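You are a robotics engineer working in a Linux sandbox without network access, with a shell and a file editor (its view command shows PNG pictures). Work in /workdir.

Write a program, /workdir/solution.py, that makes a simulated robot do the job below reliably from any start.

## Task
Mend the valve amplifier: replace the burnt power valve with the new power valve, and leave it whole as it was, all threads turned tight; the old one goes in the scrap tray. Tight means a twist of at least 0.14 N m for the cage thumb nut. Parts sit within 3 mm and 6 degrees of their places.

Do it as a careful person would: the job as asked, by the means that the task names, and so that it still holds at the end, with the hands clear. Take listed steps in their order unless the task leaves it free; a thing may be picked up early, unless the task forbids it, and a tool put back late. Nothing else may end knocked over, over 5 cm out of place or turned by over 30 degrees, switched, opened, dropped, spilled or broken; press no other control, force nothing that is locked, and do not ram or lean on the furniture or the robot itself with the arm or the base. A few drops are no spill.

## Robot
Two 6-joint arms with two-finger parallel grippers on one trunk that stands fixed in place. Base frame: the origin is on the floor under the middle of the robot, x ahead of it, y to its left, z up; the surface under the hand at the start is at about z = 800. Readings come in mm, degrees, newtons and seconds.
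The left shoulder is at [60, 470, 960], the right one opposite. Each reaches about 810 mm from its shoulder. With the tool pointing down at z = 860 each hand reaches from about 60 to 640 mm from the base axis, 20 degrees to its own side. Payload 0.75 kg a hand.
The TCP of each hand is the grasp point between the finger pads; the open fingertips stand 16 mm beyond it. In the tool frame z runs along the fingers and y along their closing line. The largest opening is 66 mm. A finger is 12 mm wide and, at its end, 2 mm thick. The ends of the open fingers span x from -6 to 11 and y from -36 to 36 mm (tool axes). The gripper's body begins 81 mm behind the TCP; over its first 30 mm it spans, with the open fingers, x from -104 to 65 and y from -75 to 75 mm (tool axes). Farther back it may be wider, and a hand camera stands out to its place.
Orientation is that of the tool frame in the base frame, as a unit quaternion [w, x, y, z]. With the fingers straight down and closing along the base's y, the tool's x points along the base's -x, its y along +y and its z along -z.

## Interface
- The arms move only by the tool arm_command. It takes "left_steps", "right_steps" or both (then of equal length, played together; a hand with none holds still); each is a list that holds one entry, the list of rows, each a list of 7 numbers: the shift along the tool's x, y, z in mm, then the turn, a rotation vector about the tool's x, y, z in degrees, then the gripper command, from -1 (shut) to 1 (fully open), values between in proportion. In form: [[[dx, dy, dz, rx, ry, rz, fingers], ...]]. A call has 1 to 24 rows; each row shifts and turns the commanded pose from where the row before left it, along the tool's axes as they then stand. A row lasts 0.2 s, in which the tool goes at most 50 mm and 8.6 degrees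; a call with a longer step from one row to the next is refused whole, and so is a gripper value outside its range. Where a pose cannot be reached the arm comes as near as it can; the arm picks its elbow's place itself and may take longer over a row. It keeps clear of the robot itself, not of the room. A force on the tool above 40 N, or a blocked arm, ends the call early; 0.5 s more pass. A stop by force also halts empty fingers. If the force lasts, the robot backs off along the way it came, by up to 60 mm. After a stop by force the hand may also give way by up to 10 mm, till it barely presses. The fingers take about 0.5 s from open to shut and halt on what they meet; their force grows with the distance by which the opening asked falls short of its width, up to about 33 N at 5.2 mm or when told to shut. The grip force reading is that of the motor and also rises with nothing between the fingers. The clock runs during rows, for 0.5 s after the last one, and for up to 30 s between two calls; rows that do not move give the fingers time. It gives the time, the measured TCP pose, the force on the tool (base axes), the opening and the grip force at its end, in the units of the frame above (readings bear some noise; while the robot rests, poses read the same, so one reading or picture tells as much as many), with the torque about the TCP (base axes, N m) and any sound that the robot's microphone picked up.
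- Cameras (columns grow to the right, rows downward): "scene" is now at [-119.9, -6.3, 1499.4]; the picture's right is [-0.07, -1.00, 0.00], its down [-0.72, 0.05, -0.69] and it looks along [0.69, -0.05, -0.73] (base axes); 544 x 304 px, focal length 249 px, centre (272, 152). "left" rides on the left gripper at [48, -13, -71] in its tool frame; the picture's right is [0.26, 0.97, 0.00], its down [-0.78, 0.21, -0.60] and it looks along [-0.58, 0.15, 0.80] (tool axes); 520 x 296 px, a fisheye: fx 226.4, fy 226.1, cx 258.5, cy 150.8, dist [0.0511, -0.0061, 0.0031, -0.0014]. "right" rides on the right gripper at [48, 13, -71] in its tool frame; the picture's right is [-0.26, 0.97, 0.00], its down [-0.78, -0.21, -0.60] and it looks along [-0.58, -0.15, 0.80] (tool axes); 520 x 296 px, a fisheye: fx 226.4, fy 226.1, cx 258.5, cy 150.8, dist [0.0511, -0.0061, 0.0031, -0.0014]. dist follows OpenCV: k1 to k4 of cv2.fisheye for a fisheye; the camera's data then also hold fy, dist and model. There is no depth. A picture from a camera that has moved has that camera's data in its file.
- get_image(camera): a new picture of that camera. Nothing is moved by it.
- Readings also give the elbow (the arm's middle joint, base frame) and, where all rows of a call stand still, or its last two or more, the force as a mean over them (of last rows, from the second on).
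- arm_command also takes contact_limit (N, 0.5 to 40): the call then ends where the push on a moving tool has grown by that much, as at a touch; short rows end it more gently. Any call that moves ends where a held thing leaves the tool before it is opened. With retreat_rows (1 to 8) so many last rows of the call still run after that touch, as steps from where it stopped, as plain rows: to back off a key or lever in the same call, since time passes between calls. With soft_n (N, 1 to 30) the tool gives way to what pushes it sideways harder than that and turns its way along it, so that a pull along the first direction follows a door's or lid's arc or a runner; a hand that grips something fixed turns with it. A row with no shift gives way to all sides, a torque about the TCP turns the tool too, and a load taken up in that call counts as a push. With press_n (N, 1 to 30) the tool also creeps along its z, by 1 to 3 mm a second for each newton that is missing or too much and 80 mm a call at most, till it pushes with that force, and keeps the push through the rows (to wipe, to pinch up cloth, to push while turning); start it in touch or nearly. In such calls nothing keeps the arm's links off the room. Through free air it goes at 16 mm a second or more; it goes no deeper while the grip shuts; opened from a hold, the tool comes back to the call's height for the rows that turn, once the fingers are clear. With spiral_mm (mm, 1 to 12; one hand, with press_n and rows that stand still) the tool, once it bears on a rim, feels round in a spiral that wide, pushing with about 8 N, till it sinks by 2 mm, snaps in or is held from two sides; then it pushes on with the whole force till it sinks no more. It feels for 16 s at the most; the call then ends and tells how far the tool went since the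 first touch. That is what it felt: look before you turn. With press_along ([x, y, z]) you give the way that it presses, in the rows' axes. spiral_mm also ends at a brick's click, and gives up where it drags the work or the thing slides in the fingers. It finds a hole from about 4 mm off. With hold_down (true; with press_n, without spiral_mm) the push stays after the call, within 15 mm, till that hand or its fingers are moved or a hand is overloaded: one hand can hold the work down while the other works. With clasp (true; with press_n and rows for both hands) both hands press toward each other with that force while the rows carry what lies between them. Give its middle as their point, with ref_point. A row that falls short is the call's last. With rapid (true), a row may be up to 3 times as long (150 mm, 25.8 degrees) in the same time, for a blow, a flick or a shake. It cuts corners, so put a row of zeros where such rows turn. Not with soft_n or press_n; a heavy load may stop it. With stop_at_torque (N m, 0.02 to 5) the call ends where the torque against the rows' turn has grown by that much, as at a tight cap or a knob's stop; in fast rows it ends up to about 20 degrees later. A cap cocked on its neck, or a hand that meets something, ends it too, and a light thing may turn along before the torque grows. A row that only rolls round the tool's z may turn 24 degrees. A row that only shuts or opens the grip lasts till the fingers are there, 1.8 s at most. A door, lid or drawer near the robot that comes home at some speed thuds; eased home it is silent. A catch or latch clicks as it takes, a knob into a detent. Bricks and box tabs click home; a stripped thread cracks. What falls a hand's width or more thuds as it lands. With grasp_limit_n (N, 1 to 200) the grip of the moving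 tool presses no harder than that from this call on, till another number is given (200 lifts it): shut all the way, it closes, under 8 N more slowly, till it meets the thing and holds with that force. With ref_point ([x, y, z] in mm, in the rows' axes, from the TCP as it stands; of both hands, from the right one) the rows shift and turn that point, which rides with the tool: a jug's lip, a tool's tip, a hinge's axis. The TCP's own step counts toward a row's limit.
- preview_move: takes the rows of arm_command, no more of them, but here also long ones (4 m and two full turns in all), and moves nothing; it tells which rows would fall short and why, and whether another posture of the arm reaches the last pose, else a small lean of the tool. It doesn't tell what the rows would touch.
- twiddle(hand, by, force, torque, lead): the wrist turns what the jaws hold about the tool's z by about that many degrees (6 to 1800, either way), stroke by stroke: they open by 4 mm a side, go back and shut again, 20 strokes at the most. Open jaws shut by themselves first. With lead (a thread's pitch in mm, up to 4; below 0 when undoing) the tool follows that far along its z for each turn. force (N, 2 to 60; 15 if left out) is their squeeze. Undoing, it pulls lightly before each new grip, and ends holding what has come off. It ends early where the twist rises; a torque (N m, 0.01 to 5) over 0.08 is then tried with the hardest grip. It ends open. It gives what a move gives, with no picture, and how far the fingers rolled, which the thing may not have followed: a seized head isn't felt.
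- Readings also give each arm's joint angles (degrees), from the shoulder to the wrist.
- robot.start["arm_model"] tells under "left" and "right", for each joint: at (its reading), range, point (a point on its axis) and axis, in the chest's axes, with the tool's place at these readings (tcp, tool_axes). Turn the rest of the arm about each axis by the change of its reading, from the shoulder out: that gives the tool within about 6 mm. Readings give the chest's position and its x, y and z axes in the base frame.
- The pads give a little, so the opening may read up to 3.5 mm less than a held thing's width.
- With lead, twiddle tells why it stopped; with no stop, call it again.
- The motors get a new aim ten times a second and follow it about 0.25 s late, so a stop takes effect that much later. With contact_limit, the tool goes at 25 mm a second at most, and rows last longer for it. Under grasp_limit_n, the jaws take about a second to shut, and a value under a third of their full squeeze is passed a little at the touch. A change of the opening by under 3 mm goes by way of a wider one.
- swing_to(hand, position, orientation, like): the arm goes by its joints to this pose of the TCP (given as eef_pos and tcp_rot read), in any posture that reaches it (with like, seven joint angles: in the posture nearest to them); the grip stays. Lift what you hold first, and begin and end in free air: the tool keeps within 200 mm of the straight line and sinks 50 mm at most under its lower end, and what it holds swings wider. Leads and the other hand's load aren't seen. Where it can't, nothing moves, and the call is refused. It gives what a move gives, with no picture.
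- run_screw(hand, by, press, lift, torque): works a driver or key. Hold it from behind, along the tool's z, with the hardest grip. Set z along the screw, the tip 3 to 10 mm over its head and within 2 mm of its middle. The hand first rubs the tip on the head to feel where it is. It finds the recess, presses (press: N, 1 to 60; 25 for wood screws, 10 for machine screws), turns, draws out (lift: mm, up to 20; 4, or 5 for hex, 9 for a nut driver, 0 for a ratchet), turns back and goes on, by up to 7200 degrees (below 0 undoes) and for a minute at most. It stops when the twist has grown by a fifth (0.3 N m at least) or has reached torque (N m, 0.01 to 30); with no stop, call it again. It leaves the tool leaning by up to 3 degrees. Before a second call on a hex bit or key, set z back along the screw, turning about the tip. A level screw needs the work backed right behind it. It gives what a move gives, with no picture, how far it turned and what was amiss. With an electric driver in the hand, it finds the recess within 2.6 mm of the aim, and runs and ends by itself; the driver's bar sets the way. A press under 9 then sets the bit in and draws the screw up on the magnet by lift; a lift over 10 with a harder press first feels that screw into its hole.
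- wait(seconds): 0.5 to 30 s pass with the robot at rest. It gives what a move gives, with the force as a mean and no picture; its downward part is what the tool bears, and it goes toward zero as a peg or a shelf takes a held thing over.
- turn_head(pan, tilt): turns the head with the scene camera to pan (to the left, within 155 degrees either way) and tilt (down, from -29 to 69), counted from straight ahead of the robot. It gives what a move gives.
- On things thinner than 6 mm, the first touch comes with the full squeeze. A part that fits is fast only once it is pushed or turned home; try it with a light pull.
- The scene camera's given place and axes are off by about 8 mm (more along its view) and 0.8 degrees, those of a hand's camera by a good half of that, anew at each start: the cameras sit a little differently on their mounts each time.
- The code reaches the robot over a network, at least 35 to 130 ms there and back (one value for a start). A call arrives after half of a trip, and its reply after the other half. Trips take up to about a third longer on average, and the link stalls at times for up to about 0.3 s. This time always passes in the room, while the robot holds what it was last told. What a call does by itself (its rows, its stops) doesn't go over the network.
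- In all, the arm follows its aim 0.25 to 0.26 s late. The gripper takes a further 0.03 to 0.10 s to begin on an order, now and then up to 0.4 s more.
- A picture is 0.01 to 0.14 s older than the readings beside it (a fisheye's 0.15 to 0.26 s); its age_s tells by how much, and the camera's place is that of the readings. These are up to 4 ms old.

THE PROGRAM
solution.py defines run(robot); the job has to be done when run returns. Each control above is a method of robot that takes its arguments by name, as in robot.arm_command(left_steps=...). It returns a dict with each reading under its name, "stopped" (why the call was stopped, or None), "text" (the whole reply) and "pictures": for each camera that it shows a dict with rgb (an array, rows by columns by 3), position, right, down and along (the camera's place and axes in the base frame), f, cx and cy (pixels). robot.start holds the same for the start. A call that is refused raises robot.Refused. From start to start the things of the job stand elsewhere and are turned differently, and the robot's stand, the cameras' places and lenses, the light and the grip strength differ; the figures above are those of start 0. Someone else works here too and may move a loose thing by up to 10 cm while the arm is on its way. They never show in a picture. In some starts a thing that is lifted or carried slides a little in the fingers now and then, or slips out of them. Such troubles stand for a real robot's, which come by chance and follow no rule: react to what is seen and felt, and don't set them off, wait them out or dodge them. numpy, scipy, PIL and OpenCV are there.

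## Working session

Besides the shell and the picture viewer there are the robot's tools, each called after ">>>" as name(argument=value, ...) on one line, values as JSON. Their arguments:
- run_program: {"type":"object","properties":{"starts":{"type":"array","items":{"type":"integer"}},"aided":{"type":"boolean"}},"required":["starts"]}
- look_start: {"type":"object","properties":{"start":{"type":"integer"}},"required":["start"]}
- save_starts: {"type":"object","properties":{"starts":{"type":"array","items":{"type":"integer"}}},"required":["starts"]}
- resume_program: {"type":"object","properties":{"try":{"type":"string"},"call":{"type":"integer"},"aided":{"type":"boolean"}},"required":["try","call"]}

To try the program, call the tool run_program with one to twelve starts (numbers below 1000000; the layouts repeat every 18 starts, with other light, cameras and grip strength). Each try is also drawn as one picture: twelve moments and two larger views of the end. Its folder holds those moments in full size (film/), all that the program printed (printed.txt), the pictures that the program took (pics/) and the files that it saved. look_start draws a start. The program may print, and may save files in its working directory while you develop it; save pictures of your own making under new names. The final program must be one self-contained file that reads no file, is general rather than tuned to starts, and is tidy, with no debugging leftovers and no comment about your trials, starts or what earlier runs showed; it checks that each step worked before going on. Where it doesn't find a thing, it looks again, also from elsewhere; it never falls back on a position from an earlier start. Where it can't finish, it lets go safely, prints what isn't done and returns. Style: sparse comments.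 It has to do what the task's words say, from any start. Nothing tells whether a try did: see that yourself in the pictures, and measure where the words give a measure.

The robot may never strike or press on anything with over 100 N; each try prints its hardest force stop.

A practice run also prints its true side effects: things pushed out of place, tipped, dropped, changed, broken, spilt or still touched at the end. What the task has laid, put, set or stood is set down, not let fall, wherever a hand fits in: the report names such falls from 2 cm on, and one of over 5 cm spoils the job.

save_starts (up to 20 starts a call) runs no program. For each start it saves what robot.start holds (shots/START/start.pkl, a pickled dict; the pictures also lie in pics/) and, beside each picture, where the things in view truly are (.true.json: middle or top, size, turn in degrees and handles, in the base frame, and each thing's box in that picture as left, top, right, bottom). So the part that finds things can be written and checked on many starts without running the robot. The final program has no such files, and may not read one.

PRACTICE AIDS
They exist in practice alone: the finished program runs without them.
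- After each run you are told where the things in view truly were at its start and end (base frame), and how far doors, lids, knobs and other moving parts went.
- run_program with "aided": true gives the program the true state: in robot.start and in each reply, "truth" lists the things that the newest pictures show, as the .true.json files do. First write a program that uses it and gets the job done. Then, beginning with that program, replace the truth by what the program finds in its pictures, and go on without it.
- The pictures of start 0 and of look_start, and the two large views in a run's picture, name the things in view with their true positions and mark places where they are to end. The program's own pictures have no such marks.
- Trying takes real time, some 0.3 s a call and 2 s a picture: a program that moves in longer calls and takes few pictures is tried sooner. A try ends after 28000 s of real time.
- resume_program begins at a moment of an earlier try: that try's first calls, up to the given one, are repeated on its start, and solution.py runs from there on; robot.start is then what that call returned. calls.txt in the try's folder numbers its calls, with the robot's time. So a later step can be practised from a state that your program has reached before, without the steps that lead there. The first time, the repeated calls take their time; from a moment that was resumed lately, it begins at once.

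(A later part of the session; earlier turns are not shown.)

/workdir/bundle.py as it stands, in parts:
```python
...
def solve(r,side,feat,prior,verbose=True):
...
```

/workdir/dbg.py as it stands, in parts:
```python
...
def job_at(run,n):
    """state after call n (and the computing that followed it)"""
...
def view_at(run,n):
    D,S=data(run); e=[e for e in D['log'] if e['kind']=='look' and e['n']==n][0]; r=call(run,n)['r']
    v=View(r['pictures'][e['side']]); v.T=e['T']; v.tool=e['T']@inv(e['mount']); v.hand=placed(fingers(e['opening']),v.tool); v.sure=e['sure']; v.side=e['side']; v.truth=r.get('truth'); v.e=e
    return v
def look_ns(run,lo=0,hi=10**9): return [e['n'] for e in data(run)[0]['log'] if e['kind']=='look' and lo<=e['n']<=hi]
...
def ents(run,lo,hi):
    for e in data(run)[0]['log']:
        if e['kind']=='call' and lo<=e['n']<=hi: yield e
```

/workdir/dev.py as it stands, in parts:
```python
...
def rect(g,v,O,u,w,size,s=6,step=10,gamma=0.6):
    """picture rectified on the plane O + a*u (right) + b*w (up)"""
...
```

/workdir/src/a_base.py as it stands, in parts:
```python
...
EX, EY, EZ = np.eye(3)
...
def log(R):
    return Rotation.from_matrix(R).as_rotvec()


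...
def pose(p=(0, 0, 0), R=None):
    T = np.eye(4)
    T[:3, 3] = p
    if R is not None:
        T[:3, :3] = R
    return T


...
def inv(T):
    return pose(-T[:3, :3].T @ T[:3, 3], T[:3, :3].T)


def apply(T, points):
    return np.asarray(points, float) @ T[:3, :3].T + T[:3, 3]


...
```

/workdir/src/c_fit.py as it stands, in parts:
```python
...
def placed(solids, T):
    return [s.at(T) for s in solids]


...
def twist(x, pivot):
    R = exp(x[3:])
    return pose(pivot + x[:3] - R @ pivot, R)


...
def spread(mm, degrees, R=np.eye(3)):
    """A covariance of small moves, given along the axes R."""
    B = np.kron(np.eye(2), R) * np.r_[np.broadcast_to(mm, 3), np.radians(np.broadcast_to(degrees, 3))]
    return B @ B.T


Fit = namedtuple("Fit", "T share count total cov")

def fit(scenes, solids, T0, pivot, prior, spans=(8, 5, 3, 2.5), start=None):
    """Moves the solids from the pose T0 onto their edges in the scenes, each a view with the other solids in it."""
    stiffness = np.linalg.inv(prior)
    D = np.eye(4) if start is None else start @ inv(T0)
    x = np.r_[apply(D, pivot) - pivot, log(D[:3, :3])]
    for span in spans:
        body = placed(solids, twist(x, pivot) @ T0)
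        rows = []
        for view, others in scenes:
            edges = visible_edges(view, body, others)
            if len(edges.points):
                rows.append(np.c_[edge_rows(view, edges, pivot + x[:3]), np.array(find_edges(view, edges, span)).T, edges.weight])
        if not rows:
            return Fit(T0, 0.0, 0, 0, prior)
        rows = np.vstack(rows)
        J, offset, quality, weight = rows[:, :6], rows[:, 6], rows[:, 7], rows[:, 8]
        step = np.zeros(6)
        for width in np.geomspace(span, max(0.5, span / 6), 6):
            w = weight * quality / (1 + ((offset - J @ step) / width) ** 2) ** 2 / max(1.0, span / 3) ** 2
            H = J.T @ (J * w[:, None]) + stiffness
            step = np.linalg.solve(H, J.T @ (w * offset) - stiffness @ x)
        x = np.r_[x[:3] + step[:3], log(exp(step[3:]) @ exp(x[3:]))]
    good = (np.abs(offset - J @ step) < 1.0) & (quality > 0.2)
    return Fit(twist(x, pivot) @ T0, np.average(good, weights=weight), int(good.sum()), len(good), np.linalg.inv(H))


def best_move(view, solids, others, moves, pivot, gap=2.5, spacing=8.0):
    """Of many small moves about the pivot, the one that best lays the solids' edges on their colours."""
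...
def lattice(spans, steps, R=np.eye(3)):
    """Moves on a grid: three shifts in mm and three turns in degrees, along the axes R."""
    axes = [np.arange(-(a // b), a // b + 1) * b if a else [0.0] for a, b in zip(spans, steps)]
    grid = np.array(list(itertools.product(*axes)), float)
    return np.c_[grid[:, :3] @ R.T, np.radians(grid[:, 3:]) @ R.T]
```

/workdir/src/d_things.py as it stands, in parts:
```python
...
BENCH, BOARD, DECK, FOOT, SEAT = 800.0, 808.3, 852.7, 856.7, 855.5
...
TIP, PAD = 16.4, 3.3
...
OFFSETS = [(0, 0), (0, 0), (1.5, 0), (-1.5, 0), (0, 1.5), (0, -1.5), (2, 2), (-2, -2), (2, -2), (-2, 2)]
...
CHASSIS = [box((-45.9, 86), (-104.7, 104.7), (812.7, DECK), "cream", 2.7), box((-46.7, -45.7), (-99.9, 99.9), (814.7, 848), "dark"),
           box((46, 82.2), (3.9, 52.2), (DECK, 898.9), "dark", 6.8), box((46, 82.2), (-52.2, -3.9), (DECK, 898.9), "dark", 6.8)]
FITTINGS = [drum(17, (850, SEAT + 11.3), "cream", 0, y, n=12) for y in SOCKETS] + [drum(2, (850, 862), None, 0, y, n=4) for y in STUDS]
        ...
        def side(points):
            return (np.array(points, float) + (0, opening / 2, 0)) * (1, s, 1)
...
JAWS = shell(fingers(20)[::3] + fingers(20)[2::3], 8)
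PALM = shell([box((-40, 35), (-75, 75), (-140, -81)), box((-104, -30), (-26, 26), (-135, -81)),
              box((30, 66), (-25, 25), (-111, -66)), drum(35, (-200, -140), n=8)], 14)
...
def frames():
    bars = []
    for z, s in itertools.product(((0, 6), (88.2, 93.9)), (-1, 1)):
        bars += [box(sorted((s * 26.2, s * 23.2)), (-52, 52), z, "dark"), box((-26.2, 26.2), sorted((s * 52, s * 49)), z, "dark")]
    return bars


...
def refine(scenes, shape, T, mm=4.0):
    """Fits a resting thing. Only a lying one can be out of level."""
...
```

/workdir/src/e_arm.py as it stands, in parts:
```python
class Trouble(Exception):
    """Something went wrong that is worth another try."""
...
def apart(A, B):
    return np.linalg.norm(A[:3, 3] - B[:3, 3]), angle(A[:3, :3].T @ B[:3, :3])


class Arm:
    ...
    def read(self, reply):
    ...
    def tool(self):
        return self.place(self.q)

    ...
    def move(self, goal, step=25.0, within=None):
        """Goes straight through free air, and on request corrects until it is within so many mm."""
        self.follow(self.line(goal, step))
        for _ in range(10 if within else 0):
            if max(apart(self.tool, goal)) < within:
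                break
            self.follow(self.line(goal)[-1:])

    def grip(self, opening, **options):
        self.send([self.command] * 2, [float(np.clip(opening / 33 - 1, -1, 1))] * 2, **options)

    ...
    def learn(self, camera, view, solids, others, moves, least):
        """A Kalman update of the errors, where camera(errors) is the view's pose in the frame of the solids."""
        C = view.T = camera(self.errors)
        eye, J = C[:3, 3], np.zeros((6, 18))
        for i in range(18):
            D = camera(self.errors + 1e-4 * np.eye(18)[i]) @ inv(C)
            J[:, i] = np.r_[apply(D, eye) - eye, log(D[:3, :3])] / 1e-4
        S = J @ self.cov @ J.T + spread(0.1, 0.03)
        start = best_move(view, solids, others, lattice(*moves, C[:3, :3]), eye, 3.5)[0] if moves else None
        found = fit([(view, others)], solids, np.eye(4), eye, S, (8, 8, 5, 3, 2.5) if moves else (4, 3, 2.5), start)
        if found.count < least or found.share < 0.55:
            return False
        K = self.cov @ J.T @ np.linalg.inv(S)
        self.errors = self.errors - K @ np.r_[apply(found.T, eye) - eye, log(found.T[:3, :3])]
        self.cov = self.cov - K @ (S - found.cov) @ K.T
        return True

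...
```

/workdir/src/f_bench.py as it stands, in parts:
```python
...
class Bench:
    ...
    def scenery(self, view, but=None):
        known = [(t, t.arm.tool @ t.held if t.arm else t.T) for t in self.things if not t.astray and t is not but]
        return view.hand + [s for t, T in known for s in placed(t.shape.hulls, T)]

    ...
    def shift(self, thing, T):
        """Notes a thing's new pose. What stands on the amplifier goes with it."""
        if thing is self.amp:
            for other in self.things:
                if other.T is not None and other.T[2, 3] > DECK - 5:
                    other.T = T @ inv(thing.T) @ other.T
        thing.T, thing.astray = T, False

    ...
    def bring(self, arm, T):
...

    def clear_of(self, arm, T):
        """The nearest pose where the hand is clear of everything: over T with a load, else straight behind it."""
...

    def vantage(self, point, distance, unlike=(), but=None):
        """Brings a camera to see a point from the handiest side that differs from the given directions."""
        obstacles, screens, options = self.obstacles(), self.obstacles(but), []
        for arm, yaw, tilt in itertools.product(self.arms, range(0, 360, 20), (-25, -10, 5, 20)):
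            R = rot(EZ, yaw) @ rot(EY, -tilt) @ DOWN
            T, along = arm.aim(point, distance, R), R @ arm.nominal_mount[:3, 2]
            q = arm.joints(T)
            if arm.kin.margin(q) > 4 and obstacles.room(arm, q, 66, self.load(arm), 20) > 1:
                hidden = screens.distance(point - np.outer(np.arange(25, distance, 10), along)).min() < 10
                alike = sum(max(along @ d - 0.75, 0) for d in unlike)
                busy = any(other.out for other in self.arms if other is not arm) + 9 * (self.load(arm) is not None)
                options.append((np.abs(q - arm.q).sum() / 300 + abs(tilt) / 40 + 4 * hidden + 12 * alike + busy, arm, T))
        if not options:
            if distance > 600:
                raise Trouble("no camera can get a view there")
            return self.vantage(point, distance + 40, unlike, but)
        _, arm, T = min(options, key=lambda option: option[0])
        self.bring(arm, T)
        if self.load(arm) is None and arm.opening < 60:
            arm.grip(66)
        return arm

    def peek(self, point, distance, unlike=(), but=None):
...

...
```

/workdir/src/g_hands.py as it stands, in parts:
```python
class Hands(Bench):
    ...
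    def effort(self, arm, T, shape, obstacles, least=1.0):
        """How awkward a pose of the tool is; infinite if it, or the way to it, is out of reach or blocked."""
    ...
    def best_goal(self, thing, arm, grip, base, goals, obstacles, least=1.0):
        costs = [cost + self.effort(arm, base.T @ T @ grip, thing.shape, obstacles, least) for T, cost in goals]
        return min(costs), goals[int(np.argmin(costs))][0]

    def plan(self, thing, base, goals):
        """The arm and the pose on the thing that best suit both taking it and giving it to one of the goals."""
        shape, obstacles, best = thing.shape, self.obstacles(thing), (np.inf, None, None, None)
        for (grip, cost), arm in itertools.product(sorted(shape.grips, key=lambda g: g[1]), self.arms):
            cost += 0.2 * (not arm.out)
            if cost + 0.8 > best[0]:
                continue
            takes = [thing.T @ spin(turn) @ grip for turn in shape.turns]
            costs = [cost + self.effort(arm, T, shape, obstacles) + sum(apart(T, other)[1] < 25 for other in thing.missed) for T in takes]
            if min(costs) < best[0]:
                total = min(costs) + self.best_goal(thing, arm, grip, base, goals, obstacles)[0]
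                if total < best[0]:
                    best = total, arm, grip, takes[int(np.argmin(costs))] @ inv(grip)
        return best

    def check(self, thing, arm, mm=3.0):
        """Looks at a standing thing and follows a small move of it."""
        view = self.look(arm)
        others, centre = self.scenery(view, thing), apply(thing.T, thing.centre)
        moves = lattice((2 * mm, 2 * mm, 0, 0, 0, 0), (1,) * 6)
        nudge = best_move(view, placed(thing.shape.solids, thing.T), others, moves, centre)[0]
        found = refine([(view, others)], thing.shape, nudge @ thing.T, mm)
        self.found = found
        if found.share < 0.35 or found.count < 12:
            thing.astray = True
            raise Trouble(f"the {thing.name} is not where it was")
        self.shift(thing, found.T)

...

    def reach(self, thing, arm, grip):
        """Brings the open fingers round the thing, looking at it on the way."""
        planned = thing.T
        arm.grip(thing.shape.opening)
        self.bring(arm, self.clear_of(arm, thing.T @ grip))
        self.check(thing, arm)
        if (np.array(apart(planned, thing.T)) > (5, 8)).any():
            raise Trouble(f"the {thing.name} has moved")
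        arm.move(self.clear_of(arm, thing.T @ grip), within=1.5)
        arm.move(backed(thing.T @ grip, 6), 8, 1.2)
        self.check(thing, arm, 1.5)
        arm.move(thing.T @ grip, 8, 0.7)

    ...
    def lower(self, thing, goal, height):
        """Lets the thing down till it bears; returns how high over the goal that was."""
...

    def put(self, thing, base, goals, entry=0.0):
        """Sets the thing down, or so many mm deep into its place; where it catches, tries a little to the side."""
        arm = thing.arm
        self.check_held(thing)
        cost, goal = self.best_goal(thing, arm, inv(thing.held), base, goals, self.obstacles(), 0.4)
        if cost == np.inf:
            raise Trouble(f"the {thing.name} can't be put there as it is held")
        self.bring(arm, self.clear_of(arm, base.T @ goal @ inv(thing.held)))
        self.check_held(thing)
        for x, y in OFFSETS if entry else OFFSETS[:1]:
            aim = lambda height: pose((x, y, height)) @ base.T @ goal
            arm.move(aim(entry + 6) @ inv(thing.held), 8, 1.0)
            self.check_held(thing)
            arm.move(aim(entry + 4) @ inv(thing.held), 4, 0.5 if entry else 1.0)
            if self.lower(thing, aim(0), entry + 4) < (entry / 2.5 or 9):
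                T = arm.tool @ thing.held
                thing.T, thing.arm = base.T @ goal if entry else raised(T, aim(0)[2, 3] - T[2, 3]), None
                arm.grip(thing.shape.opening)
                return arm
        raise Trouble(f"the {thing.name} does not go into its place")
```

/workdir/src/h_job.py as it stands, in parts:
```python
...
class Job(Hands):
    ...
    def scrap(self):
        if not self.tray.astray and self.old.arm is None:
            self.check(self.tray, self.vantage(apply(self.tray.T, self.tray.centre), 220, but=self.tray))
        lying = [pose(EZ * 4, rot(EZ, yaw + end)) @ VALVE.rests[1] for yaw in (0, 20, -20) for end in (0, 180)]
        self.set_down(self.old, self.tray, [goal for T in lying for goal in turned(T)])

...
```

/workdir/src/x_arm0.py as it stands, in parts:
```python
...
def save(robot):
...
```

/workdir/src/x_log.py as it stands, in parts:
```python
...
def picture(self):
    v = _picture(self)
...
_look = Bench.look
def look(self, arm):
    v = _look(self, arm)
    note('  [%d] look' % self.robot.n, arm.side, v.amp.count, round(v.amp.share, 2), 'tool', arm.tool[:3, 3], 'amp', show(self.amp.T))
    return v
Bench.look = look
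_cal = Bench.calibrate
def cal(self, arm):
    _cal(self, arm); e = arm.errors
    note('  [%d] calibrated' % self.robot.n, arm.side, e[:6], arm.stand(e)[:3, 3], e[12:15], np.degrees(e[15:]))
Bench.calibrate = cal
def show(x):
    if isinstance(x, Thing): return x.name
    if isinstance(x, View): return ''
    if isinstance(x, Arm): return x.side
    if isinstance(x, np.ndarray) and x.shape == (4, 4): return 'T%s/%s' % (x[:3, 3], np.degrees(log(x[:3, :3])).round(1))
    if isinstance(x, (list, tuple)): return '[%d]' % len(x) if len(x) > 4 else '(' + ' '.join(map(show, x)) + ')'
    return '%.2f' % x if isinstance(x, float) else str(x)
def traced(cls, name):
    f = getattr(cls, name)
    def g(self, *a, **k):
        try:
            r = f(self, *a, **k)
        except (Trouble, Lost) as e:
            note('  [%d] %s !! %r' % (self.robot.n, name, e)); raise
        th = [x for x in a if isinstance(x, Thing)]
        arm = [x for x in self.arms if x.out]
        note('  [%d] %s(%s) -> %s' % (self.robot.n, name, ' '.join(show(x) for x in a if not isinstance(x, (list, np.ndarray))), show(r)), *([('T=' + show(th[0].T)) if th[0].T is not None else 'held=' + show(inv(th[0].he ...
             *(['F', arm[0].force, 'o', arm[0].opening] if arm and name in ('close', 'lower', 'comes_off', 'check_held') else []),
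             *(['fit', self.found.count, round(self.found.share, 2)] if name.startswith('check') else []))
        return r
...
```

View /workdir/tmp/a.png

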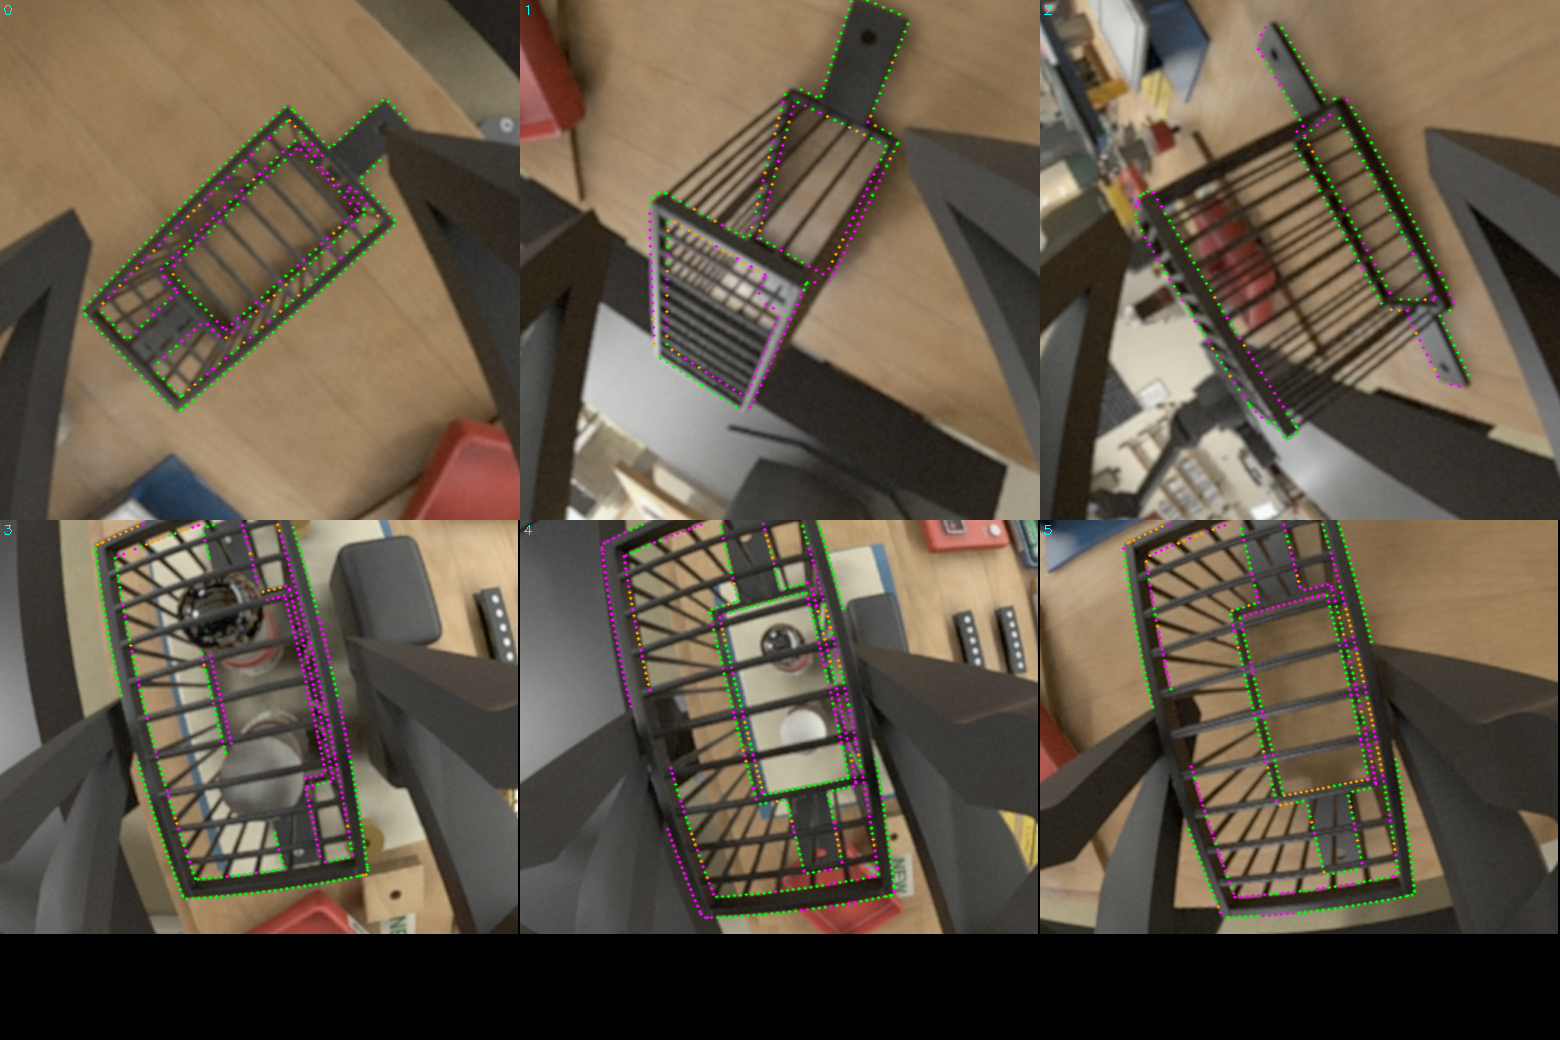

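```bash
cd /workdir && python3 - <<'E'
s=open('src/d_things.py').read()
s=s.replace("((0, 6), (88.2, 93.9))","((0, 6), (88.1, 93.9))").replace("s * 26.2, s * 23.2","s * 26, s * 23").replace("(-26.2, 26.2)","(-26, 26)")
open('src/d_things.py','w').write(s)

s=open('src/c_fit.py').read()
s=s.replace('''Fit = namedtuple(''','''def move_about(D, pivot):
    return np.r_[apply(D, pivot) - pivot, log(D[:3, :3])]


Fit = namedtuple(''')
s=s.replace('''    D = np.eye(4) if start is None else start @ inv(T0)
    x = np.r_[apply(D, pivot) - pivot, log(D[:3, :3])]
''','''    x = np.zeros(6) if start is None else move_about(start @ inv(T0), pivot)
''')
open('src/c_fit.py','w').write(s)

s=open('src/e_arm.py').read()
s=s.replace('''            D = camera(self.errors + 1e-4 * np.eye(18)[i]) @ inv(C)
            J[:, i] = np.r_[apply(D, eye) - eye, log(D[:3, :3])] / 1e-4
''','''            J[:, i] = move_about(camera(self.errors + 1e-4 * np.eye(18)[i]) @ inv(C), eye) / 1e-4
''').replace("K @ np.r_[apply(found.T, eye) - eye, log(found.T[:3, :3])]","K @ move_about(found.T, eye)")
open('src/e_arm.py','w').write(s)

s=open('src/f_bench.py').read()
a=s.index('    def look(self, arm):'); b=s.index('    def vantage')
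s=s[:a]+'''    def look(self, arm):
        """A picture, in which the amplifier is followed too, since it slides at a light push."""
        view, T = arm.picture(), self.amp.T
        others, pivot = self.scenery(view, self.amp) + placed(FITTINGS, T), apply(T, EZ * DECK)
        lever = np.eye(6)
        lever[:3, 3:] = np.cross(pivot - view.T[:3, 3], np.eye(3))
        shake = lever @ spread(0.3, 0.1) @ lever.T

        def follow(mm, degrees, spans, start=None):
            slide = spread((mm, mm, 0), (0, 0, degrees))
            found = fit([(view, others)], CHASSIS, T, pivot, slide + shake, spans, start)
            return found._replace(T=twist(slide @ np.linalg.solve(slide + shake, move_about(found.T @ inv(T), pivot)), pivot) @ T)

        found = follow(0.4, 0.15, (4, 3, 2.5))
        if found.total > 50 and found.share < 0.6:
            start = best_move(view, placed(CHASSIS, T), others, lattice((15, 15, 0, 0, 0, 8), (1.5, 1.5, 1, 1, 1, 1)), pivot)[0] @ T
            wide = follow(6, 3, (5, 4, 3, 2.5), start)
            if wide.count > 40 and wide.share > max(0.6, found.share + 0.2):
                found = wide
        view.amp = found
        if found.count >= 25 and found.share >= 0.55:
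            self.shift(self.amp, found.T)
        return view

'''+s[b:]
open('src/f_bench.py','w').write(s)

s=open('src/g_hands.py').read()
a=s.index('    def check(self'); b=s.index('    def reach(')
s=s[:a]+'''    def check(self, thing, view, mm=3.0):
        """Follows a small move of a standing thing."""
        others, centre = self.scenery(view, thing), apply(thing.T, thing.centre)
        moves = lattice((2 * mm, 2 * mm, 0, 0, 0, 0), (1,) * 6)
        nudge = best_move(view, placed(thing.shape.solids, thing.T), others, moves, centre)[0]
        found = refine([(view, others)], thing.shape, nudge @ thing.T, mm)
        self.found = found
        if found.share < 0.35 or found.count < 12:
            thing.astray = True
            raise Trouble(f"the {thing.name} is not where it was")
        self.shift(thing, found.T)

    def check_held(self, thing):
        """Looks at how the thing sits between the fingers, and follows a clear slide of it."""
        arm = thing.arm
        view = self.look(arm)
        if abs(arm.opening - thing.shape.width) > 4:
            raise Trouble(f"the {thing.name} has slipped from the fingers")
        T, R, pads = arm.tool @ thing.held, arm.tool[:3, :3], apply(arm.tool, (PAD, 0, 8))
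        scenes, solids = [(view, self.scenery(view, thing))], thing.shape.solids
        found = fit(scenes, solids, T, pads, spread(0.2, (0.1, 0.3, 0.1), R), (3, 2.5))
        start = best_move(view, placed(solids, T), scenes[0][1], lattice((8, 0, 8, 0, 16, 0), (1, 1, 1, 1, 1, 1), R), pads)[0] @ T
        slid = fit(scenes, solids, T, pads, spread((3, 0.3, 3), (0.3, 5, 0.3), R), (5, 4, 3, 2.5), start)
        self.found, self.slid = found, slid
        if slid.share > max(0.4, found.share + 0.15):
            found = slid
        if found.share > 0.35:
            thing.held = inv(arm.tool) @ found.T
        return view

'''+s[b:]
s=s.replace("self.check(thing, arm)","self.check(thing, self.look(arm))").replace("self.check(thing, arm, 1.5)","self.check(thing, self.look(arm), 1.5)")
a=s.index('    def put(')
s=s[:a]+'''    def put(self, thing, base, goals, entry=0.0):
        """Sets the thing down, or so many mm deep into its place; where it catches, tries a little to the side."""
        arm, obstacles = thing.arm, self.obstacles()
        self.check_held(thing)
        for lift in (0,) if entry else (0, 4, 8):
            cost, goal = self.best_goal(thing, arm, inv(thing.held), pose(EZ * lift) @ base.T, goals, obstacles, 0.4)
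            if cost < np.inf:
                break
        else:
            raise Trouble(f"the {thing.name} can't be put there as it is held")
        self.bring(arm, self.clear_of(arm, base.T @ goal @ inv(thing.held)))
        view = self.check_held(thing)
        if base not in (self.board, self.amp):
            self.check(base, view)
        for x, y in OFFSETS if entry else OFFSETS[:1]:
            aim = lambda height: pose((x, y, height)) @ base.T @ goal
            arm.move(aim(entry + lift + 6) @ inv(thing.held), 8, 1.0)
            self.check_held(thing)
            arm.move(aim(entry + lift + 4) @ inv(thing.held), 4, 0.5 if entry else 1.0)
            if self.lower(thing, aim(0), entry + lift + 4) < (entry / 2.5 or lift + 9):
                thing.T, thing.arm = base.T @ goal, None
                arm.grip(thing.shape.opening)
                return arm
        raise Trouble(f"the {thing.name} does not go into its place")
'''
s=s.replace("self.effort(arm, base.T @ T @ grip","self.effort(arm, base @ T @ grip").replace("self.best_goal(thing, arm, grip, base, goals, obstacles)[0]","self.best_goal(thing, arm, grip, base.T, goals, obstacles)[0]")
open('src/g_hands.py','w').write(s)

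s=open('src/h_job.py').read()
s=s.replace("        self.check(thing, arm)","        self.check(thing, self.look(arm))")
s=s.replace("self.check(self.tray, self.vantage(apply(self.tray.T, self.tray.centre), 220, but=self.tray))","self.check(self.tray, self.peek(apply(self.tray.T, self.tray.centre), 220, but=self.tray))")
open('src/h_job.py','w').write(s)
s=open('src/x_log.py').read()
s=s.replace("""*(['fit', self.found.count, round(self.found.share, 2)] if name.startswith('check') else []))""","""*(['fit', self.found.count, round(self.found.share, 2)] if name.startswith('check') else []),
             *(['slid', round(self.slid.share, 2), np.array(apart(self.slid.T, self.found.T))] if name == 'check_held' else []))""")
open('src/x_log.py','w').write(s)
E
cat > t.py <<'E'
from dbg import *
r='021_start0'
j=job_at(r,335)
for n in look_ns(r,0,392):
    v=view_at(r,n)
    class A: picture=staticmethod(lambda:v)
    j.look(A); print(n,v.amp.count,round(v.amp.share,2),j.amp.T[:3,3],np.degrees(log(j.amp.T[:3,:3])))
E
python3 t.py; ./build.sh f_bench g_hands h_job x_log && echo '["020_start0", 333]' > resume.json
```

```text
338 99 0.61 [-2.77  0.41  0.  ] [-0.   0.   1.3]
341 85 0.79 [-2.77  0.18  0.  ] [-0.    0.    1.31]
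344 118 0.78 [-2.88  0.    0.  ] [-0.    0.    1.36]
348 170 0.96 [-2.83 -0.15  0.  ] [-0.    0.    1.44]
352 148 0.91 [-2.89 -0.11  0.  ] [-0.   0.   1.4]
356 150 0.9 [-2.86  0.    0.  ] [-0.    0.    1.37]
359 136 0.87 [-2.84 -0.03  0.  ] [-0.    0.    1.39]
365 119 0.74 [-2.71  0.2   0.  ] [-0.    0.    1.34]
368 93 0.89 [-2.8  0.4  0. ] [-0.    0.    1.32]
372 58 0.65 [-3.22  0.28  0.  ] [-0.   0.   1.2]
376 177 0.83 [-2.84  0.5   0.  ] [-0.    0.    1.22]
380 133 0.76 [-2.8   0.37  0.  ] [-0.    0.    1.26]
384 164 0.93 [-2.75  0.25  0.  ] [-0.    0.    1.38]
388 128 0.73 [-2.78  0.27  0.  ] [-0.    0.    1.38]
392 192 0.88 [-2.59  0.26  0.  ] [-0.    0.    1.43]
```

>>> resume_program(try="020_start0", call=333)

```text
start 0: the program ran to its end; ended at 1522 s after 391 calls; force stops 0; side effects: none; picture: runs/022_start0/film.png
truly, at the start (base frame, mm): valve cage middle [355.0, 80.0, 900.0], turned -90.0 degrees; power valve middle [355.0, 107.0, 895.0], turned -90.0 degrees; power valve middle [490.0, -143.0, 839.0], turned 159.0 degrees; cage thumb nut middle [355.0, 168.0, 864.0], turned -90.0 degrees; cage thumb nut middle [355.0, -8.0, 864.0], turned -90.0 degrees; burnt power valve middle [355.0, 53.0, 895.0], turned -90.0 degrees; scrap tray top [352.0, -142.0, 813.0], turned 121.0 degrees; valve amplifier middle [375.0, 80.0, 854.0], turned -90.0 degrees; amplifier service board middle [360.0, 80.0, 812.0], turned -90.0 degrees; scrap tray middle [352.0, -142.0, 821.0], turned 121.0 degrees; pickup bobbin middle [525.0, 90.0, 807.0], turned -87.0 degrees; cell tester middle [550.0, 230.0, 814.0], turned -90.0 degrees; pickup bobbin middle [575.0, 90.0, 807.0], turned -88.0 degrees; guitar bridge middle [530.0, -25.0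, 806.0], turned -90.0 degrees; jack plug middle [518.0, 350.0, 807.0], turned -90.0 degrees; pick punch lever middle [553.0, -250.0, 880.0], turned to -0.0 degrees (shut 0.0, open 10.0)
truly, at the end (base frame, mm): valve cage middle [352.0, 81.0, 900.0], turned -89.0 degrees; power valve middle [351.0, 107.0, 895.0], turned -89.0 degrees; power valve middle [352.0, 53.0, 895.0], turned -87.0 degrees; cage thumb nut middle [349.0, 168.0, 864.0], turned -42.0 degrees; cage thumb nut middle [353.0, -8.0, 864.0], turned -128.0 degrees; burnt power valve middle [351.0, -143.0, 827.0], turned -147.0 degrees; scrap tray top [351.0, -142.0, 813.0], turned 120.0 degrees; amplifier leaflet middle [360.0, 581.0, 933.0], turned -92.0 degrees; scrap tray middle [351.0, -142.0, 821.0], turned 120.0 degrees; pick punch lever middle [553.0, -250.0, 880.0], turned to -0.0 degrees (shut 0.0, open 10.0); valve amplifier middle [371.0, 80.0, 854.0], turned -89.0 degrees; jack plug middle [518.0, 390.0, 807.0], turned -90.0 degrees; jack plug middle [518.0, 350.0, 807.0], turned -90.0 degrees
truly, parts that move: pick punch lever turns from 0 (shut) to 10 (open) degrees: -0 at the start, -0 to -0 on the way, -0 at the end; cell tester test button slides from 0 (shut) to 3 (open) mm: -0 at the start, -0 to -0 on the way, -0 at the end
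```

```bash
cd /workdir && rm resume.json; cp solution.py tmp/first_ok.py; cat runs/022_start0/notes.txt | grep -v ' look ' | sed 's/  */ /g' | cut -c1-200
```

```text
== [333] t=0 step 6 tell which valve is burnt
== [338] t=750 step 7 put the burnt valve in the tray
 [340] check(scrap tray ) -> None T=T[ -2.08 -223.04 808.32]/[ -0. 0. 120.3] fit 72 0.86
 [340] plan(burnt valve scrap tray) -> (1.64 right T[-3.55 0. 55.86]/[ 0. 120. 0.] T[ -2.01 -26.63 855.2 ]/[ 0. 0. 23.8]) T=T[ -2.01 -26.63 855.2 ]/[-0. 0. 1.3]
 [345] check(burnt valve ) -> None T=T[ -2.52 -26.48 855.2 ]/[ 0. 0. 23.8] fit 43 0.38
 [353] check(burnt valve 1.50) -> None T=T[ -0.05 -26.67 855.21]/[ 0. 0. 23.8] fit 59 0.43
 [358] close(burnt valve right) -> None held=T[-3.81 -0.01 56.4 ]/[ -0.1 119.6 0.1] F [2.7 7.2 0.5] o 25.6
 [361] check_held(burnt valve) -> held=T[-3.76 -0.03 56.49]/[ -0.1 119.6 0.1] F [ 1.8 2. -0.6] o 25.6 fit 56 0.39 slid 0.5 [1.42 4.63]
 [364] check_held(burnt valve) -> held=T[-1.44 0.14 55.87]/[ -0.1 121.1 0.1] F [-0.2 0.3 -0.4] o 25.6 fit 28 0.19 slid 0.49 [1.11 1.52]
 [364] check(scrap tray ) -> None T=T[ -2.6 -222.99 808.31]/[ -0. 0. 120.4] fit 58 0.66
 [368] check_held(burnt valve) -> held=T[-1.45 0.17 55.86]/[ -0.1 121.1 0.1] F [ 0.2 0.9 -0.6] o 25.6 fit 64 0.42 slid 0.43 [0.11 0.12]
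 [373] lower(burnt valve 4.00) -> 0.43 held=T[-1.45 0.17 55.86]/[ -0.1 121.1 0.1] F [-0.7 -1.3 7.3] o 25.6
 [374] put(burnt valve scrap tray 0.00) -> right T=T[ -22.6 -188.96 827.98]/[ 47.4 82.8 -45.8]
 [376] check(burnt valve ) -> None T=T[ -25.9 -190.29 828.22]/[ 46. 84.2 -43.7] fit 71 0.65
== [376] t=821 step 8 fit the new valve
 [376] plan(new valve amplifier) -> (1.15 right T[-1.33 0. 56.72]/[ 0. 140. 0.] T[ 134.52 -223.67 800.01]/[-0. 0. -7.5]) T=T[ 134.52 -223.67 800.01]/[-0. 0. 0.]
 [379] check(new valve ) -> None T=T[ 135.35 -223.43 800.01]/[-0. 0. -7.5] fit 44 0.68
 [382] check(new valve 1.50) -> None T=T[ 134.94 -223.34 800.01]/[-0. -0. -7.5] fit 59 0.68
 [384] close(new valve right) -> None held=T[-1.32 -0. 56.01]/[ -0.2 140.1 -0. ] F [0.8 1.8 0.2] o 25.6
 [387] check_held(new valve) -> held=T[-1.31 0.03 55.99]/[ -0.2 140.1 -0. ] F [ 0.2 0.4 -1.2] o 25.6 fit 57 0.66 slid 0.64 [0.36 0.54]
 [390] check_held(new valve) -> held=T[-1.21 -0.06 56.11]/[ -0.2 140. -0. ] F [2.2 3.2 0.5] o 25.6 fit 53 0.59 slid 0.64 [0.5 0.62]
 [393] check_held(new valve) -> held=T[-1.18 -0.1 56.13]/[ -0.2 140. -0. ] F [-0.1 0.1 -0.6] o 25.6 fit 49 0.57 slid 0.61 [0.42 0.63]
 [405] lower(new valve 15) -> -0.08 held=T[-1.18 -0.1 56.13]/[ -0.2 140. -0. ] F [-1.4 -2.6 6.1] o 25.6
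 [406] put(new valve amplifier 11) -> right T=T[ -2.13 -26.85 855.5 ]/[ 0. 0. 106.3]
 [408] check(new valve ) -> None T=T[ -2.42 -26.78 855.5 ]/[ 0. 0. 106.3] fit 38 0.67
== [408] t=872 step 9 put the cage back
 [408] plan(cage amplifier) -> (1.89 right T[ 0. -2.86 82.35]/[-110.4 -110.4 -29.6] T[ 3.87 -438.73 799.95]/[ 0.8 -0.3 -89.9]) T=T[ 3.87 -438.73 799.95]/[ 0.8 -0.3 -89.9]
 [411] check(cage ) -> None T=T[ 3.39 -439.31 799.93]/[ 0.7 -0.3 -90. ] fit 246 0.66
 [414] check(cage 1.50) -> None T=T[ 3.55 -438.88 799.93]/[ 0.7 -0.3 -90. ] fit 308 0.56
 [422] close(cage right) -> None held=T[-0. -2.02 83.04]/[-110.3 -110.1 -29.7] F [-0.4 1.1 0.3] o 51.1
 [425] check_held(cage) -> held=T[-0.12 -2.15 82.99]/[-110.2 -109.9 -29.9] F [-0.4 0. -0.8] o 51.1 fit 306 0.57 slid 0.6 [0.19 0.34]
 [429] check_held(cage) -> held=T[-0.1 -2.24 82.94]/[-110.3 -109.7 -29.9] F [-3.1 -3.5 -3.1] o 51.1 fit 248 0.46 slid 0.47 [0.12 0.14]
 [441] check_held(cage) -> held=T[-0.06 -2.33 82.99]/[-110.3 -109.8 -29.8] F [-2.2 -2. -2. ] o 51.1 fit 279 0.59 slid 0.58 [0.06 0.03]
 [460] lower(cage 13.20) -> -0.19 held=T[-0.06 -2.33 82.99]/[-110.3 -109.8 -29.8] F [ 0.2 -4.3 12.1] o 51.1
 [461] put(cage amplifier 9.20) -> right T=T[ -2.83 0.02 852.7 ]/[-0. 0. 1.4]
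 [463] check(cage ) -> None T=T[ -2.95 0.52 852.66]/[-0. 0. 1.4] fit 176 0.47
== [463] t=959 step 10 screw a thumb nut on tight
 [463] plan(thumb nut amplifier) -> (1.51 right T[ 0. 0. 21.6]/[ 0. 180. 0.] T[ 35.53 -87.03 852.7 ]/[ 0. -0.3 111.4]) T=T[ 35.53 -87.03 852.7 ]/[ 0. -0.3 111.4]
 [467] check(thumb nut ) -> None T=T[ 35.35 -87.06 852.7 ]/[ 0. -0.3 111.4] fit 27 0.9
 [478] check(thumb nut 1.50) -> None T=T[ 35.46 -87.04 852.71]/[ 0. -0.3 111.4] fit 36 0.84
 [483] close(thumb nut right) -> None held=T[ 0.56 0. 21.58]/[ -0.5 179.8 -0.2] F [2.3 3.1 0.7] o 20.3
 [486] check_held(thumb nut) -> held=T[ 0.56 -0.02 21.55]/[ -0.5 179.8 -0.2] F [-1.6 -1.5 -0.6] o 20.3 fit 31 0.84 slid 0.82 [0.76 0.1 ]
 [488] check_held(thumb nut) -> held=T[ 0.52 -0.02 21.51]/[ -0.5 179.8 -0.2] F [2.4 3.9 0. ] o 20.3 fit 28 0.76 slid 0.82 [0.71 0.11]
 [491] check_held(thumb nut) -> held=T[ 0.51 -0.01 21.46]/[ -0.5 179.8 -0.2] F [-1.6 -3.2 -1.7] o 20.3 fit 30 0.79 slid 0.82 [0.79 0.14]
 [497] lower(thumb nut 4.00) -> 0.40 held=T[ 0.51 -0.01 21.46]/[ -0.5 179.8 -0.2] F [2. 2. 7.5] o 20.3
 [498] put(thumb nut amplifier 0.00) -> right T=T[ -1.03 -88.09 861.1 ]/[ 0. 0. 91.4]
 [505] centre_on(thumb nut right -88.00 4.40) -> 5.31 T=T[ -0.97 -88.21 862.01]/[ 0. 0. 91.5]
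 [512] centre_on(thumb nut right -88.00 4.59) -> 4.82 T=T[ -0.64 -88.3 861.52]/[ 0. 0. 91.5]
 [520] centre_on(thumb nut right -88.00 4.10) -> 4.12 T=T[ -0.8 -88.1 860.82]/[ 0. 0. 91.5]
 [535] centre_on(thumb nut right -88.00 3.40) -> 3.41 T=T[ -1. -88.22 860.11]/[ 0. 0. 91.4]
 [552] centre_on(thumb nut right -88.00 2.69) -> 2.15 T=T[ -1.48 -88.31 858.85]/[ 0. 0. 91.4]
 [559] centre_on(thumb nut right -88.00 1.43) -> 1.41 T=T[ -1.58 -88.59 858.11]/[ 0. 0. 91.3]
 [569] centre_on(thumb nut right -88.00 0.69) -> 0.60 T=T[ -2.21 -88.6 857.3 ]/[ 0. 0. 91.2]
 [593] tighten(right) -> False
 [599] centre_on(thumb nut right -88.00 0.12) -> 0.46 T=T[ -2.27 -88.92 857.16]/[ 0. 0. 91.1]
 [605] tighten(right) -> True
 [612] centre_on(thumb nut right -88.00 0) -> 0.47 T=T[ -2.39 -88.79 857.17]/[ 0. 0. 91.]
== [613] t=1257 step 11 screw a thumb nut on tight
 [613] plan(thumb nut amplifier) -> (1.65 left T[ 0. 0. 21.6]/[ 0. 180. 0.] T[ 30.85 87.76 852.7 ]/[ 0.2 -0.1 -93.9]) T=T[ 30.85 87.76 852.7 ]/[ 0.3 -0.1 -108.9]
 [617] check(thumb nut ) -> None T=T[ 31.35 86.43 852.7 ]/[ 0.2 -0.1 -93.9] fit 27 0.9
 [624] check(thumb nut 1.50) -> None T=T[ 31.72 86.33 852.71]/[ 0.2 -0.1 -94. ] fit 37 0.92
 [627] close(thumb nut left) -> None held=T[ 0.17 0. 21.53]/[ -0.1 179.9 -0.1] F [-0.3 0.1 0. ] o 20.7
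 [630] check_held(thumb nut) -> held=T[ 0.14 -0. 21.49]/[ -0.1 179.9 -0.1] F [ 0.8 -0.8 -0.8] o 20.7 fit 32 0.86 slid 0.89 [0.48 0.04]
 [632] check_held(thumb nut) -> held=T[ 0.1 0. 21.45]/[ -0.1 179.9 -0.1] F [-0.3 -0.1 -1.8] o 20.7 fit 30 0.81 slid 0.84 [0.79 0.39]
 [634] check_held(thumb nut) -> held=T[ 0.1 -0.01 21.42]/[ -0.1 179.9 -0.1] F [ 1. -0.7 -1.4] o 20.7 fit 29 0.78 slid 0.82 [0.94 0.04]
 [642] lower(thumb nut 4.00) -> 0.45 held=T[ 0.1 -0.01 21.42]/[ -0.1 179.9 -0.1] F [-0.7 1.1 12.1] o 20.7
 [643] put(thumb nut amplifier 0.00) -> left T=T[ -5.1 87.26 861.1 ]/[ -0. 0. -89.1]
 [645] centre_on(thumb nut left 88.00 4.40) -> 5.43 T=T[ -5.17 87.31 862.13]/[ -0. 0. -89.]
 [652] centre_on(thumb nut left 88.00 4.71) -> 4.78 T=T[ -5.2 87.19 861.48]/[ -0. 0. -89.]
 [663] centre_on(thumb nut left 88.00 4.06) -> 3.82 T=T[ -5.55 87.31 860.52]/[ -0. 0. -89.]
 [670] centre_on(thumb nut left 88.00 3.10) -> 2.87 T=T[ -5.54 87.44 859.57]/[ -0. 0. -88.9]
 [682] centre_on(thumb nut left 88.00 2.15) -> 2.30 T=T[ -5.51 87.48 859. ]/[ -0. 0. -88.9]
 [693] centre_on(thumb nut left 88.00 1.58) -> 1.87 T=T[ -5.51 87.68 858.57]/[ -0. 0. -88.9]
 [701] centre_on(thumb nut left 88.00 1.15) -> 0.84 T=T[ -5.26 87.73 857.54]/[ -0. 0. -88.9]
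 [712] centre_on(thumb nut left 88.00 0.12) -> 0.62 T=T[ -5.14 87.64 857.32]/[ -0. 0. -89.]
 [718] tighten(left) -> True
 [720] centre_on(thumb nut left 88.00 0) -> 0.63 T=T[ -5.81 87.22 857.33]/[ -0. 0. -88.9]
 [723] recover() -> None
calls 724 cpu 25.155531678 clock 1522.0
```

View /workdir/runs/022_start0/film.png

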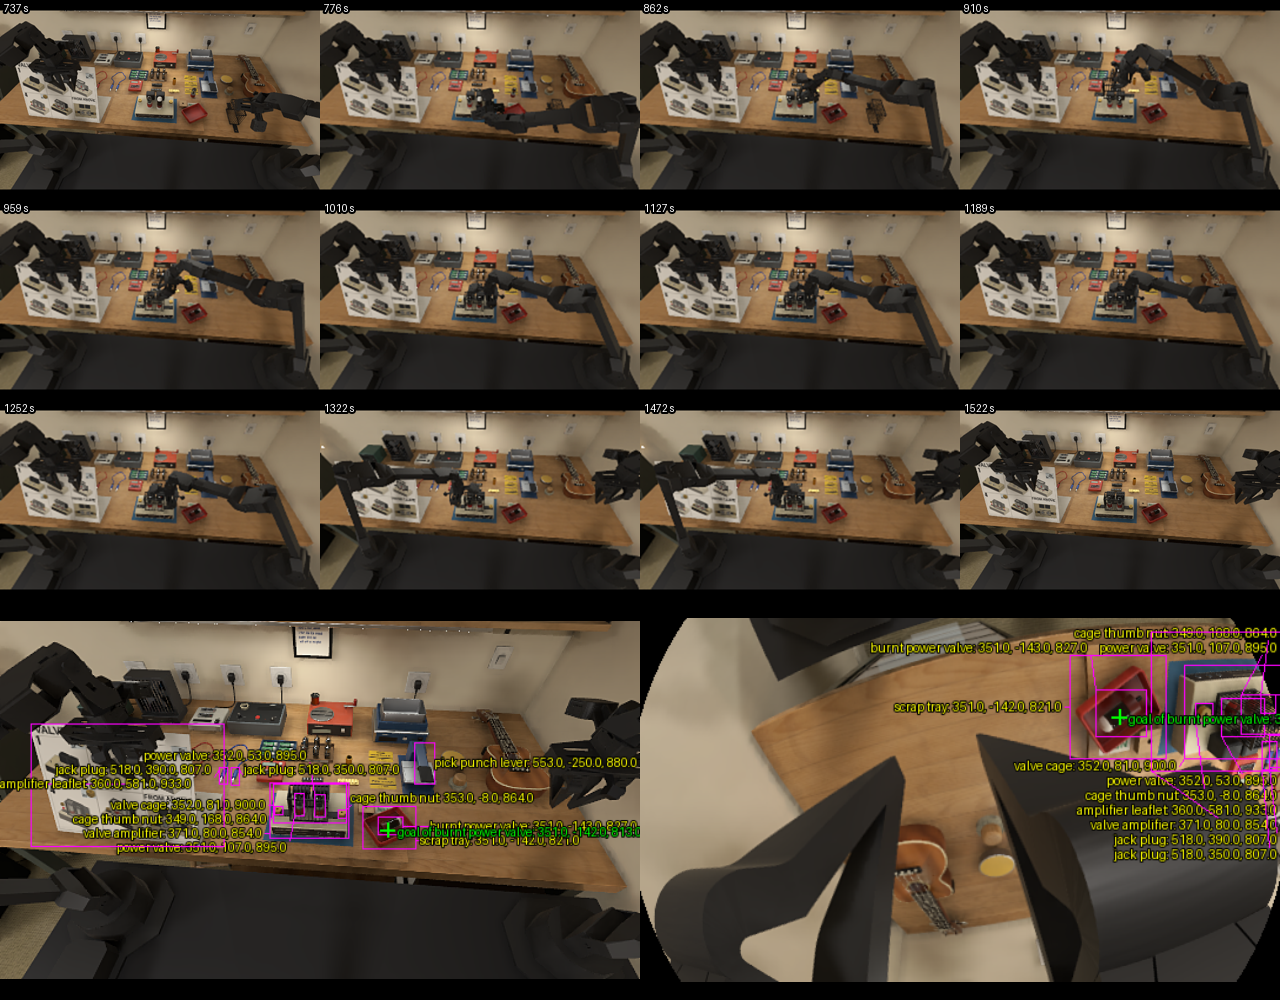

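```bash
cd /workdir && cat > t.py <<'E'
from dbg import *
r='022_start0'
for lo,hi,s in ((570,605,'right'),(713,718,'left')):
    for e in ents(r,lo,hi):
        if e['name']=='arm_command':
            rows=e['kw'][s+'_steps'][0]; R=e['r']
            print(e['n'],'rz %.0f'%sum(x[5] for x in rows),'j %.1f'%rows[-1][6],'o',R[s+'_opening'],'tq',R[s+'_torque'][2],'q6',R[s+'_joint angles'][6],'F',R[s+'_wrist_force'])
v=view_at('021_start0',376); a=rect(G,v,(-49,0,831),-EY,EZ,(210,40),5,1000)
im=np.array(Image.open('runs/022_start0/film.png'))
import glob
sc=np.array(Image.open(sorted(glob.glob('runs/022_start0/film/*'))[-1]).convert('RGB')); print(sc.shape,sorted(glob.glob('runs/022_start0/film/*'))[-3:])
Image.fromarray(a).save('tmp/a.png')
E
python3 t.py
```

```text
570 rz -16 j -0.2 o 26.6 tq 0.01 q6 -49.1 F [-1.7, -2.0, -1.1]
571 rz 0 j -1.0 o 20.3 tq -0.01 q6 -49.1 F [-2.1, -3.3, 0.0]
572 rz 10 j -1.0 o 20.3 tq 0.07 q6 -39.4 F [-2.2, -1.9, -0.3]
573 rz 8 j -1.0 o 20.3 tq 0.02 q6 -31.5 F [-3.6, -4.2, -0.4]
574 rz 7 j -1.0 o 20.3 tq -0.01 q6 -24.7 F [-2.2, -3.6, -0.8]
575 rz 7 j -1.0 o 20.3 tq 0.01 q6 -17.6 F [-2.4, -3.1, 0.3]
576 rz 0 j -0.2 o 27.4 tq 0.03 q6 -17.6 F [1.4, 3.1, 0.5]
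577 rz -16 j -0.2 o 27.4 tq -0.01 q6 -33.0 F [-1.7, -2.7, -0.4]
578 rz -16 j -0.2 o 27.4 tq 0.02 q6 -49.0 F [-0.3, 0.7, 0.9]
579 rz 0 j -1.0 o 20.5 tq -0.01 q6 -49.0 F [0.4, 1.3, 3.8]
580 rz 10 j -1.0 o 20.5 tq 0.07 q6 -39.3 F [0.6, 2.5, -0.2]
581 rz 8 j -1.0 o 20.5 tq 0.02 q6 -31.5 F [-0.1, 0.4, -0.8]
582 rz 7 j -1.0 o 20.5 tq 0.02 q6 -24.3 F [0.1, 0.4, 0.3]
583 rz 7 j -1.0 o 20.5 tq 0.01 q6 -17.2 F [0.4, 0.4, 1.4]
584 rz 0 j -0.2 o 27.5 tq 0.01 q6 -17.2 F [2.2, 3.4, 0.2]
585 rz -16 j -0.2 o 27.5 tq -0.02 q6 -32.9 F [-0.1, -0.4, -0.3]
586 rz -16 j -0.2 o 27.5 tq 0.01 q6 -49.0 F [-1.7, -4.1, -0.6]
587 rz 0 j -1.0 o 20.5 tq -0.02 q6 -49.2 F [-0.6, -1.2, 0.2]
588 rz 10 j -1.0 o 20.5 tq 0.03 q6 -39.4 F [0.7, -0.1, -0.3]
589 rz 8 j -1.0 o 20.5 tq 0.04 q6 -31.7 F [0.7, 0.9, 0.3]
590 rz 7 j -1.0 o 20.5 tq 0.01 q6 -24.5 F [1.3, -0.1, 0.2]
591 rz 7 j -1.0 o 20.5 tq 0.02 q6 -17.3 F [1.7, 1.0, 2.7]
592 rz 0 j -0.2 o 26.5 tq 0.02 q6 -17.3 F [-0.4, -0.6, -0.6]
593 rz -16 j -0.2 o 26.5 tq 0.0 q6 -32.9 F [1.2, 0.5, 0.1]
594 rz -0 j -0.2 o 27.2 tq 0.02 q6 -32.8 F [0.4, 0.7, -0.5]
595 rz -0 j -0.2 o 27.4 tq 0.0 q6 -32.6 F [-2.2, -3.0, -0.4]
596 rz -0 j -0.2 o 27.4 tq -0.02 q6 -32.8 F [-1.2, -0.3, -0.3]
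598 rz -0 j -0.2 o 27.4 tq -0.01 q6 -33.2 F [2.4, 3.4, 1.1]
599 rz -0 j -0.2 o 27.4 tq 0.01 q6 -33.4 F [0.2, 0.4, -0.9]
600 rz -16 j -0.2 o 27.4 tq 0.03 q6 -49.0 F [-0.9, -1.7, -0.9]
601 rz 0 j -1.0 o 20.3 tq -0.02 q6 -49.0 F [-0.9, -3.1, -0.4]
602 rz 10 j -1.0 o 20.3 tq 0.18 q6 -40.6 F [1.6, 0.1, -0.3]
603 rz 8 j -1.0 o 20.3 tq 0.34 q6 -32.6 F [0.2, -2.4, 1.3]
604 rz 0 j -0.2 o 27.4 tq 0.02 q6 -31.5 F [-1.2, -1.9, -0.7]
605 rz -2 j -0.2 o 27.4 tq 0.04 q6 -33.1 F [0.1, 0.2, -0.2]
713 rz -16 j -0.2 o 27.2 tq -0.04 q6 -25.2 F [0.2, 0.1, -0.1]
714 rz 0 j -1.0 o 20.9 tq -0.09 q6 -24.9 F [-0.2, 1.0, -0.2]
715 rz 10 j -1.0 o 20.3 tq -0.06 q6 -34.4 F [0.3, 1.4, -0.3]
716 rz 8 j -1.0 o 20.3 tq 0.33 q6 -41.2 F [-0.1, -0.5, -0.7]
717 rz 0 j -0.2 o 27.4 tq 0.06 q6 -42.5 F [-0.8, 0.9, -1.8]
718 rz -2 j -0.2 o 27.4 tq 0.0 q6 -41.0 F [-0.5, 0.4, -0.2]
(400, 640, 3) ['runs/022_start0/film/09_1322s.png', 'runs/022_start0/film/10_1472s.png', 'runs/022_start0/film/11_1522s.png']
```

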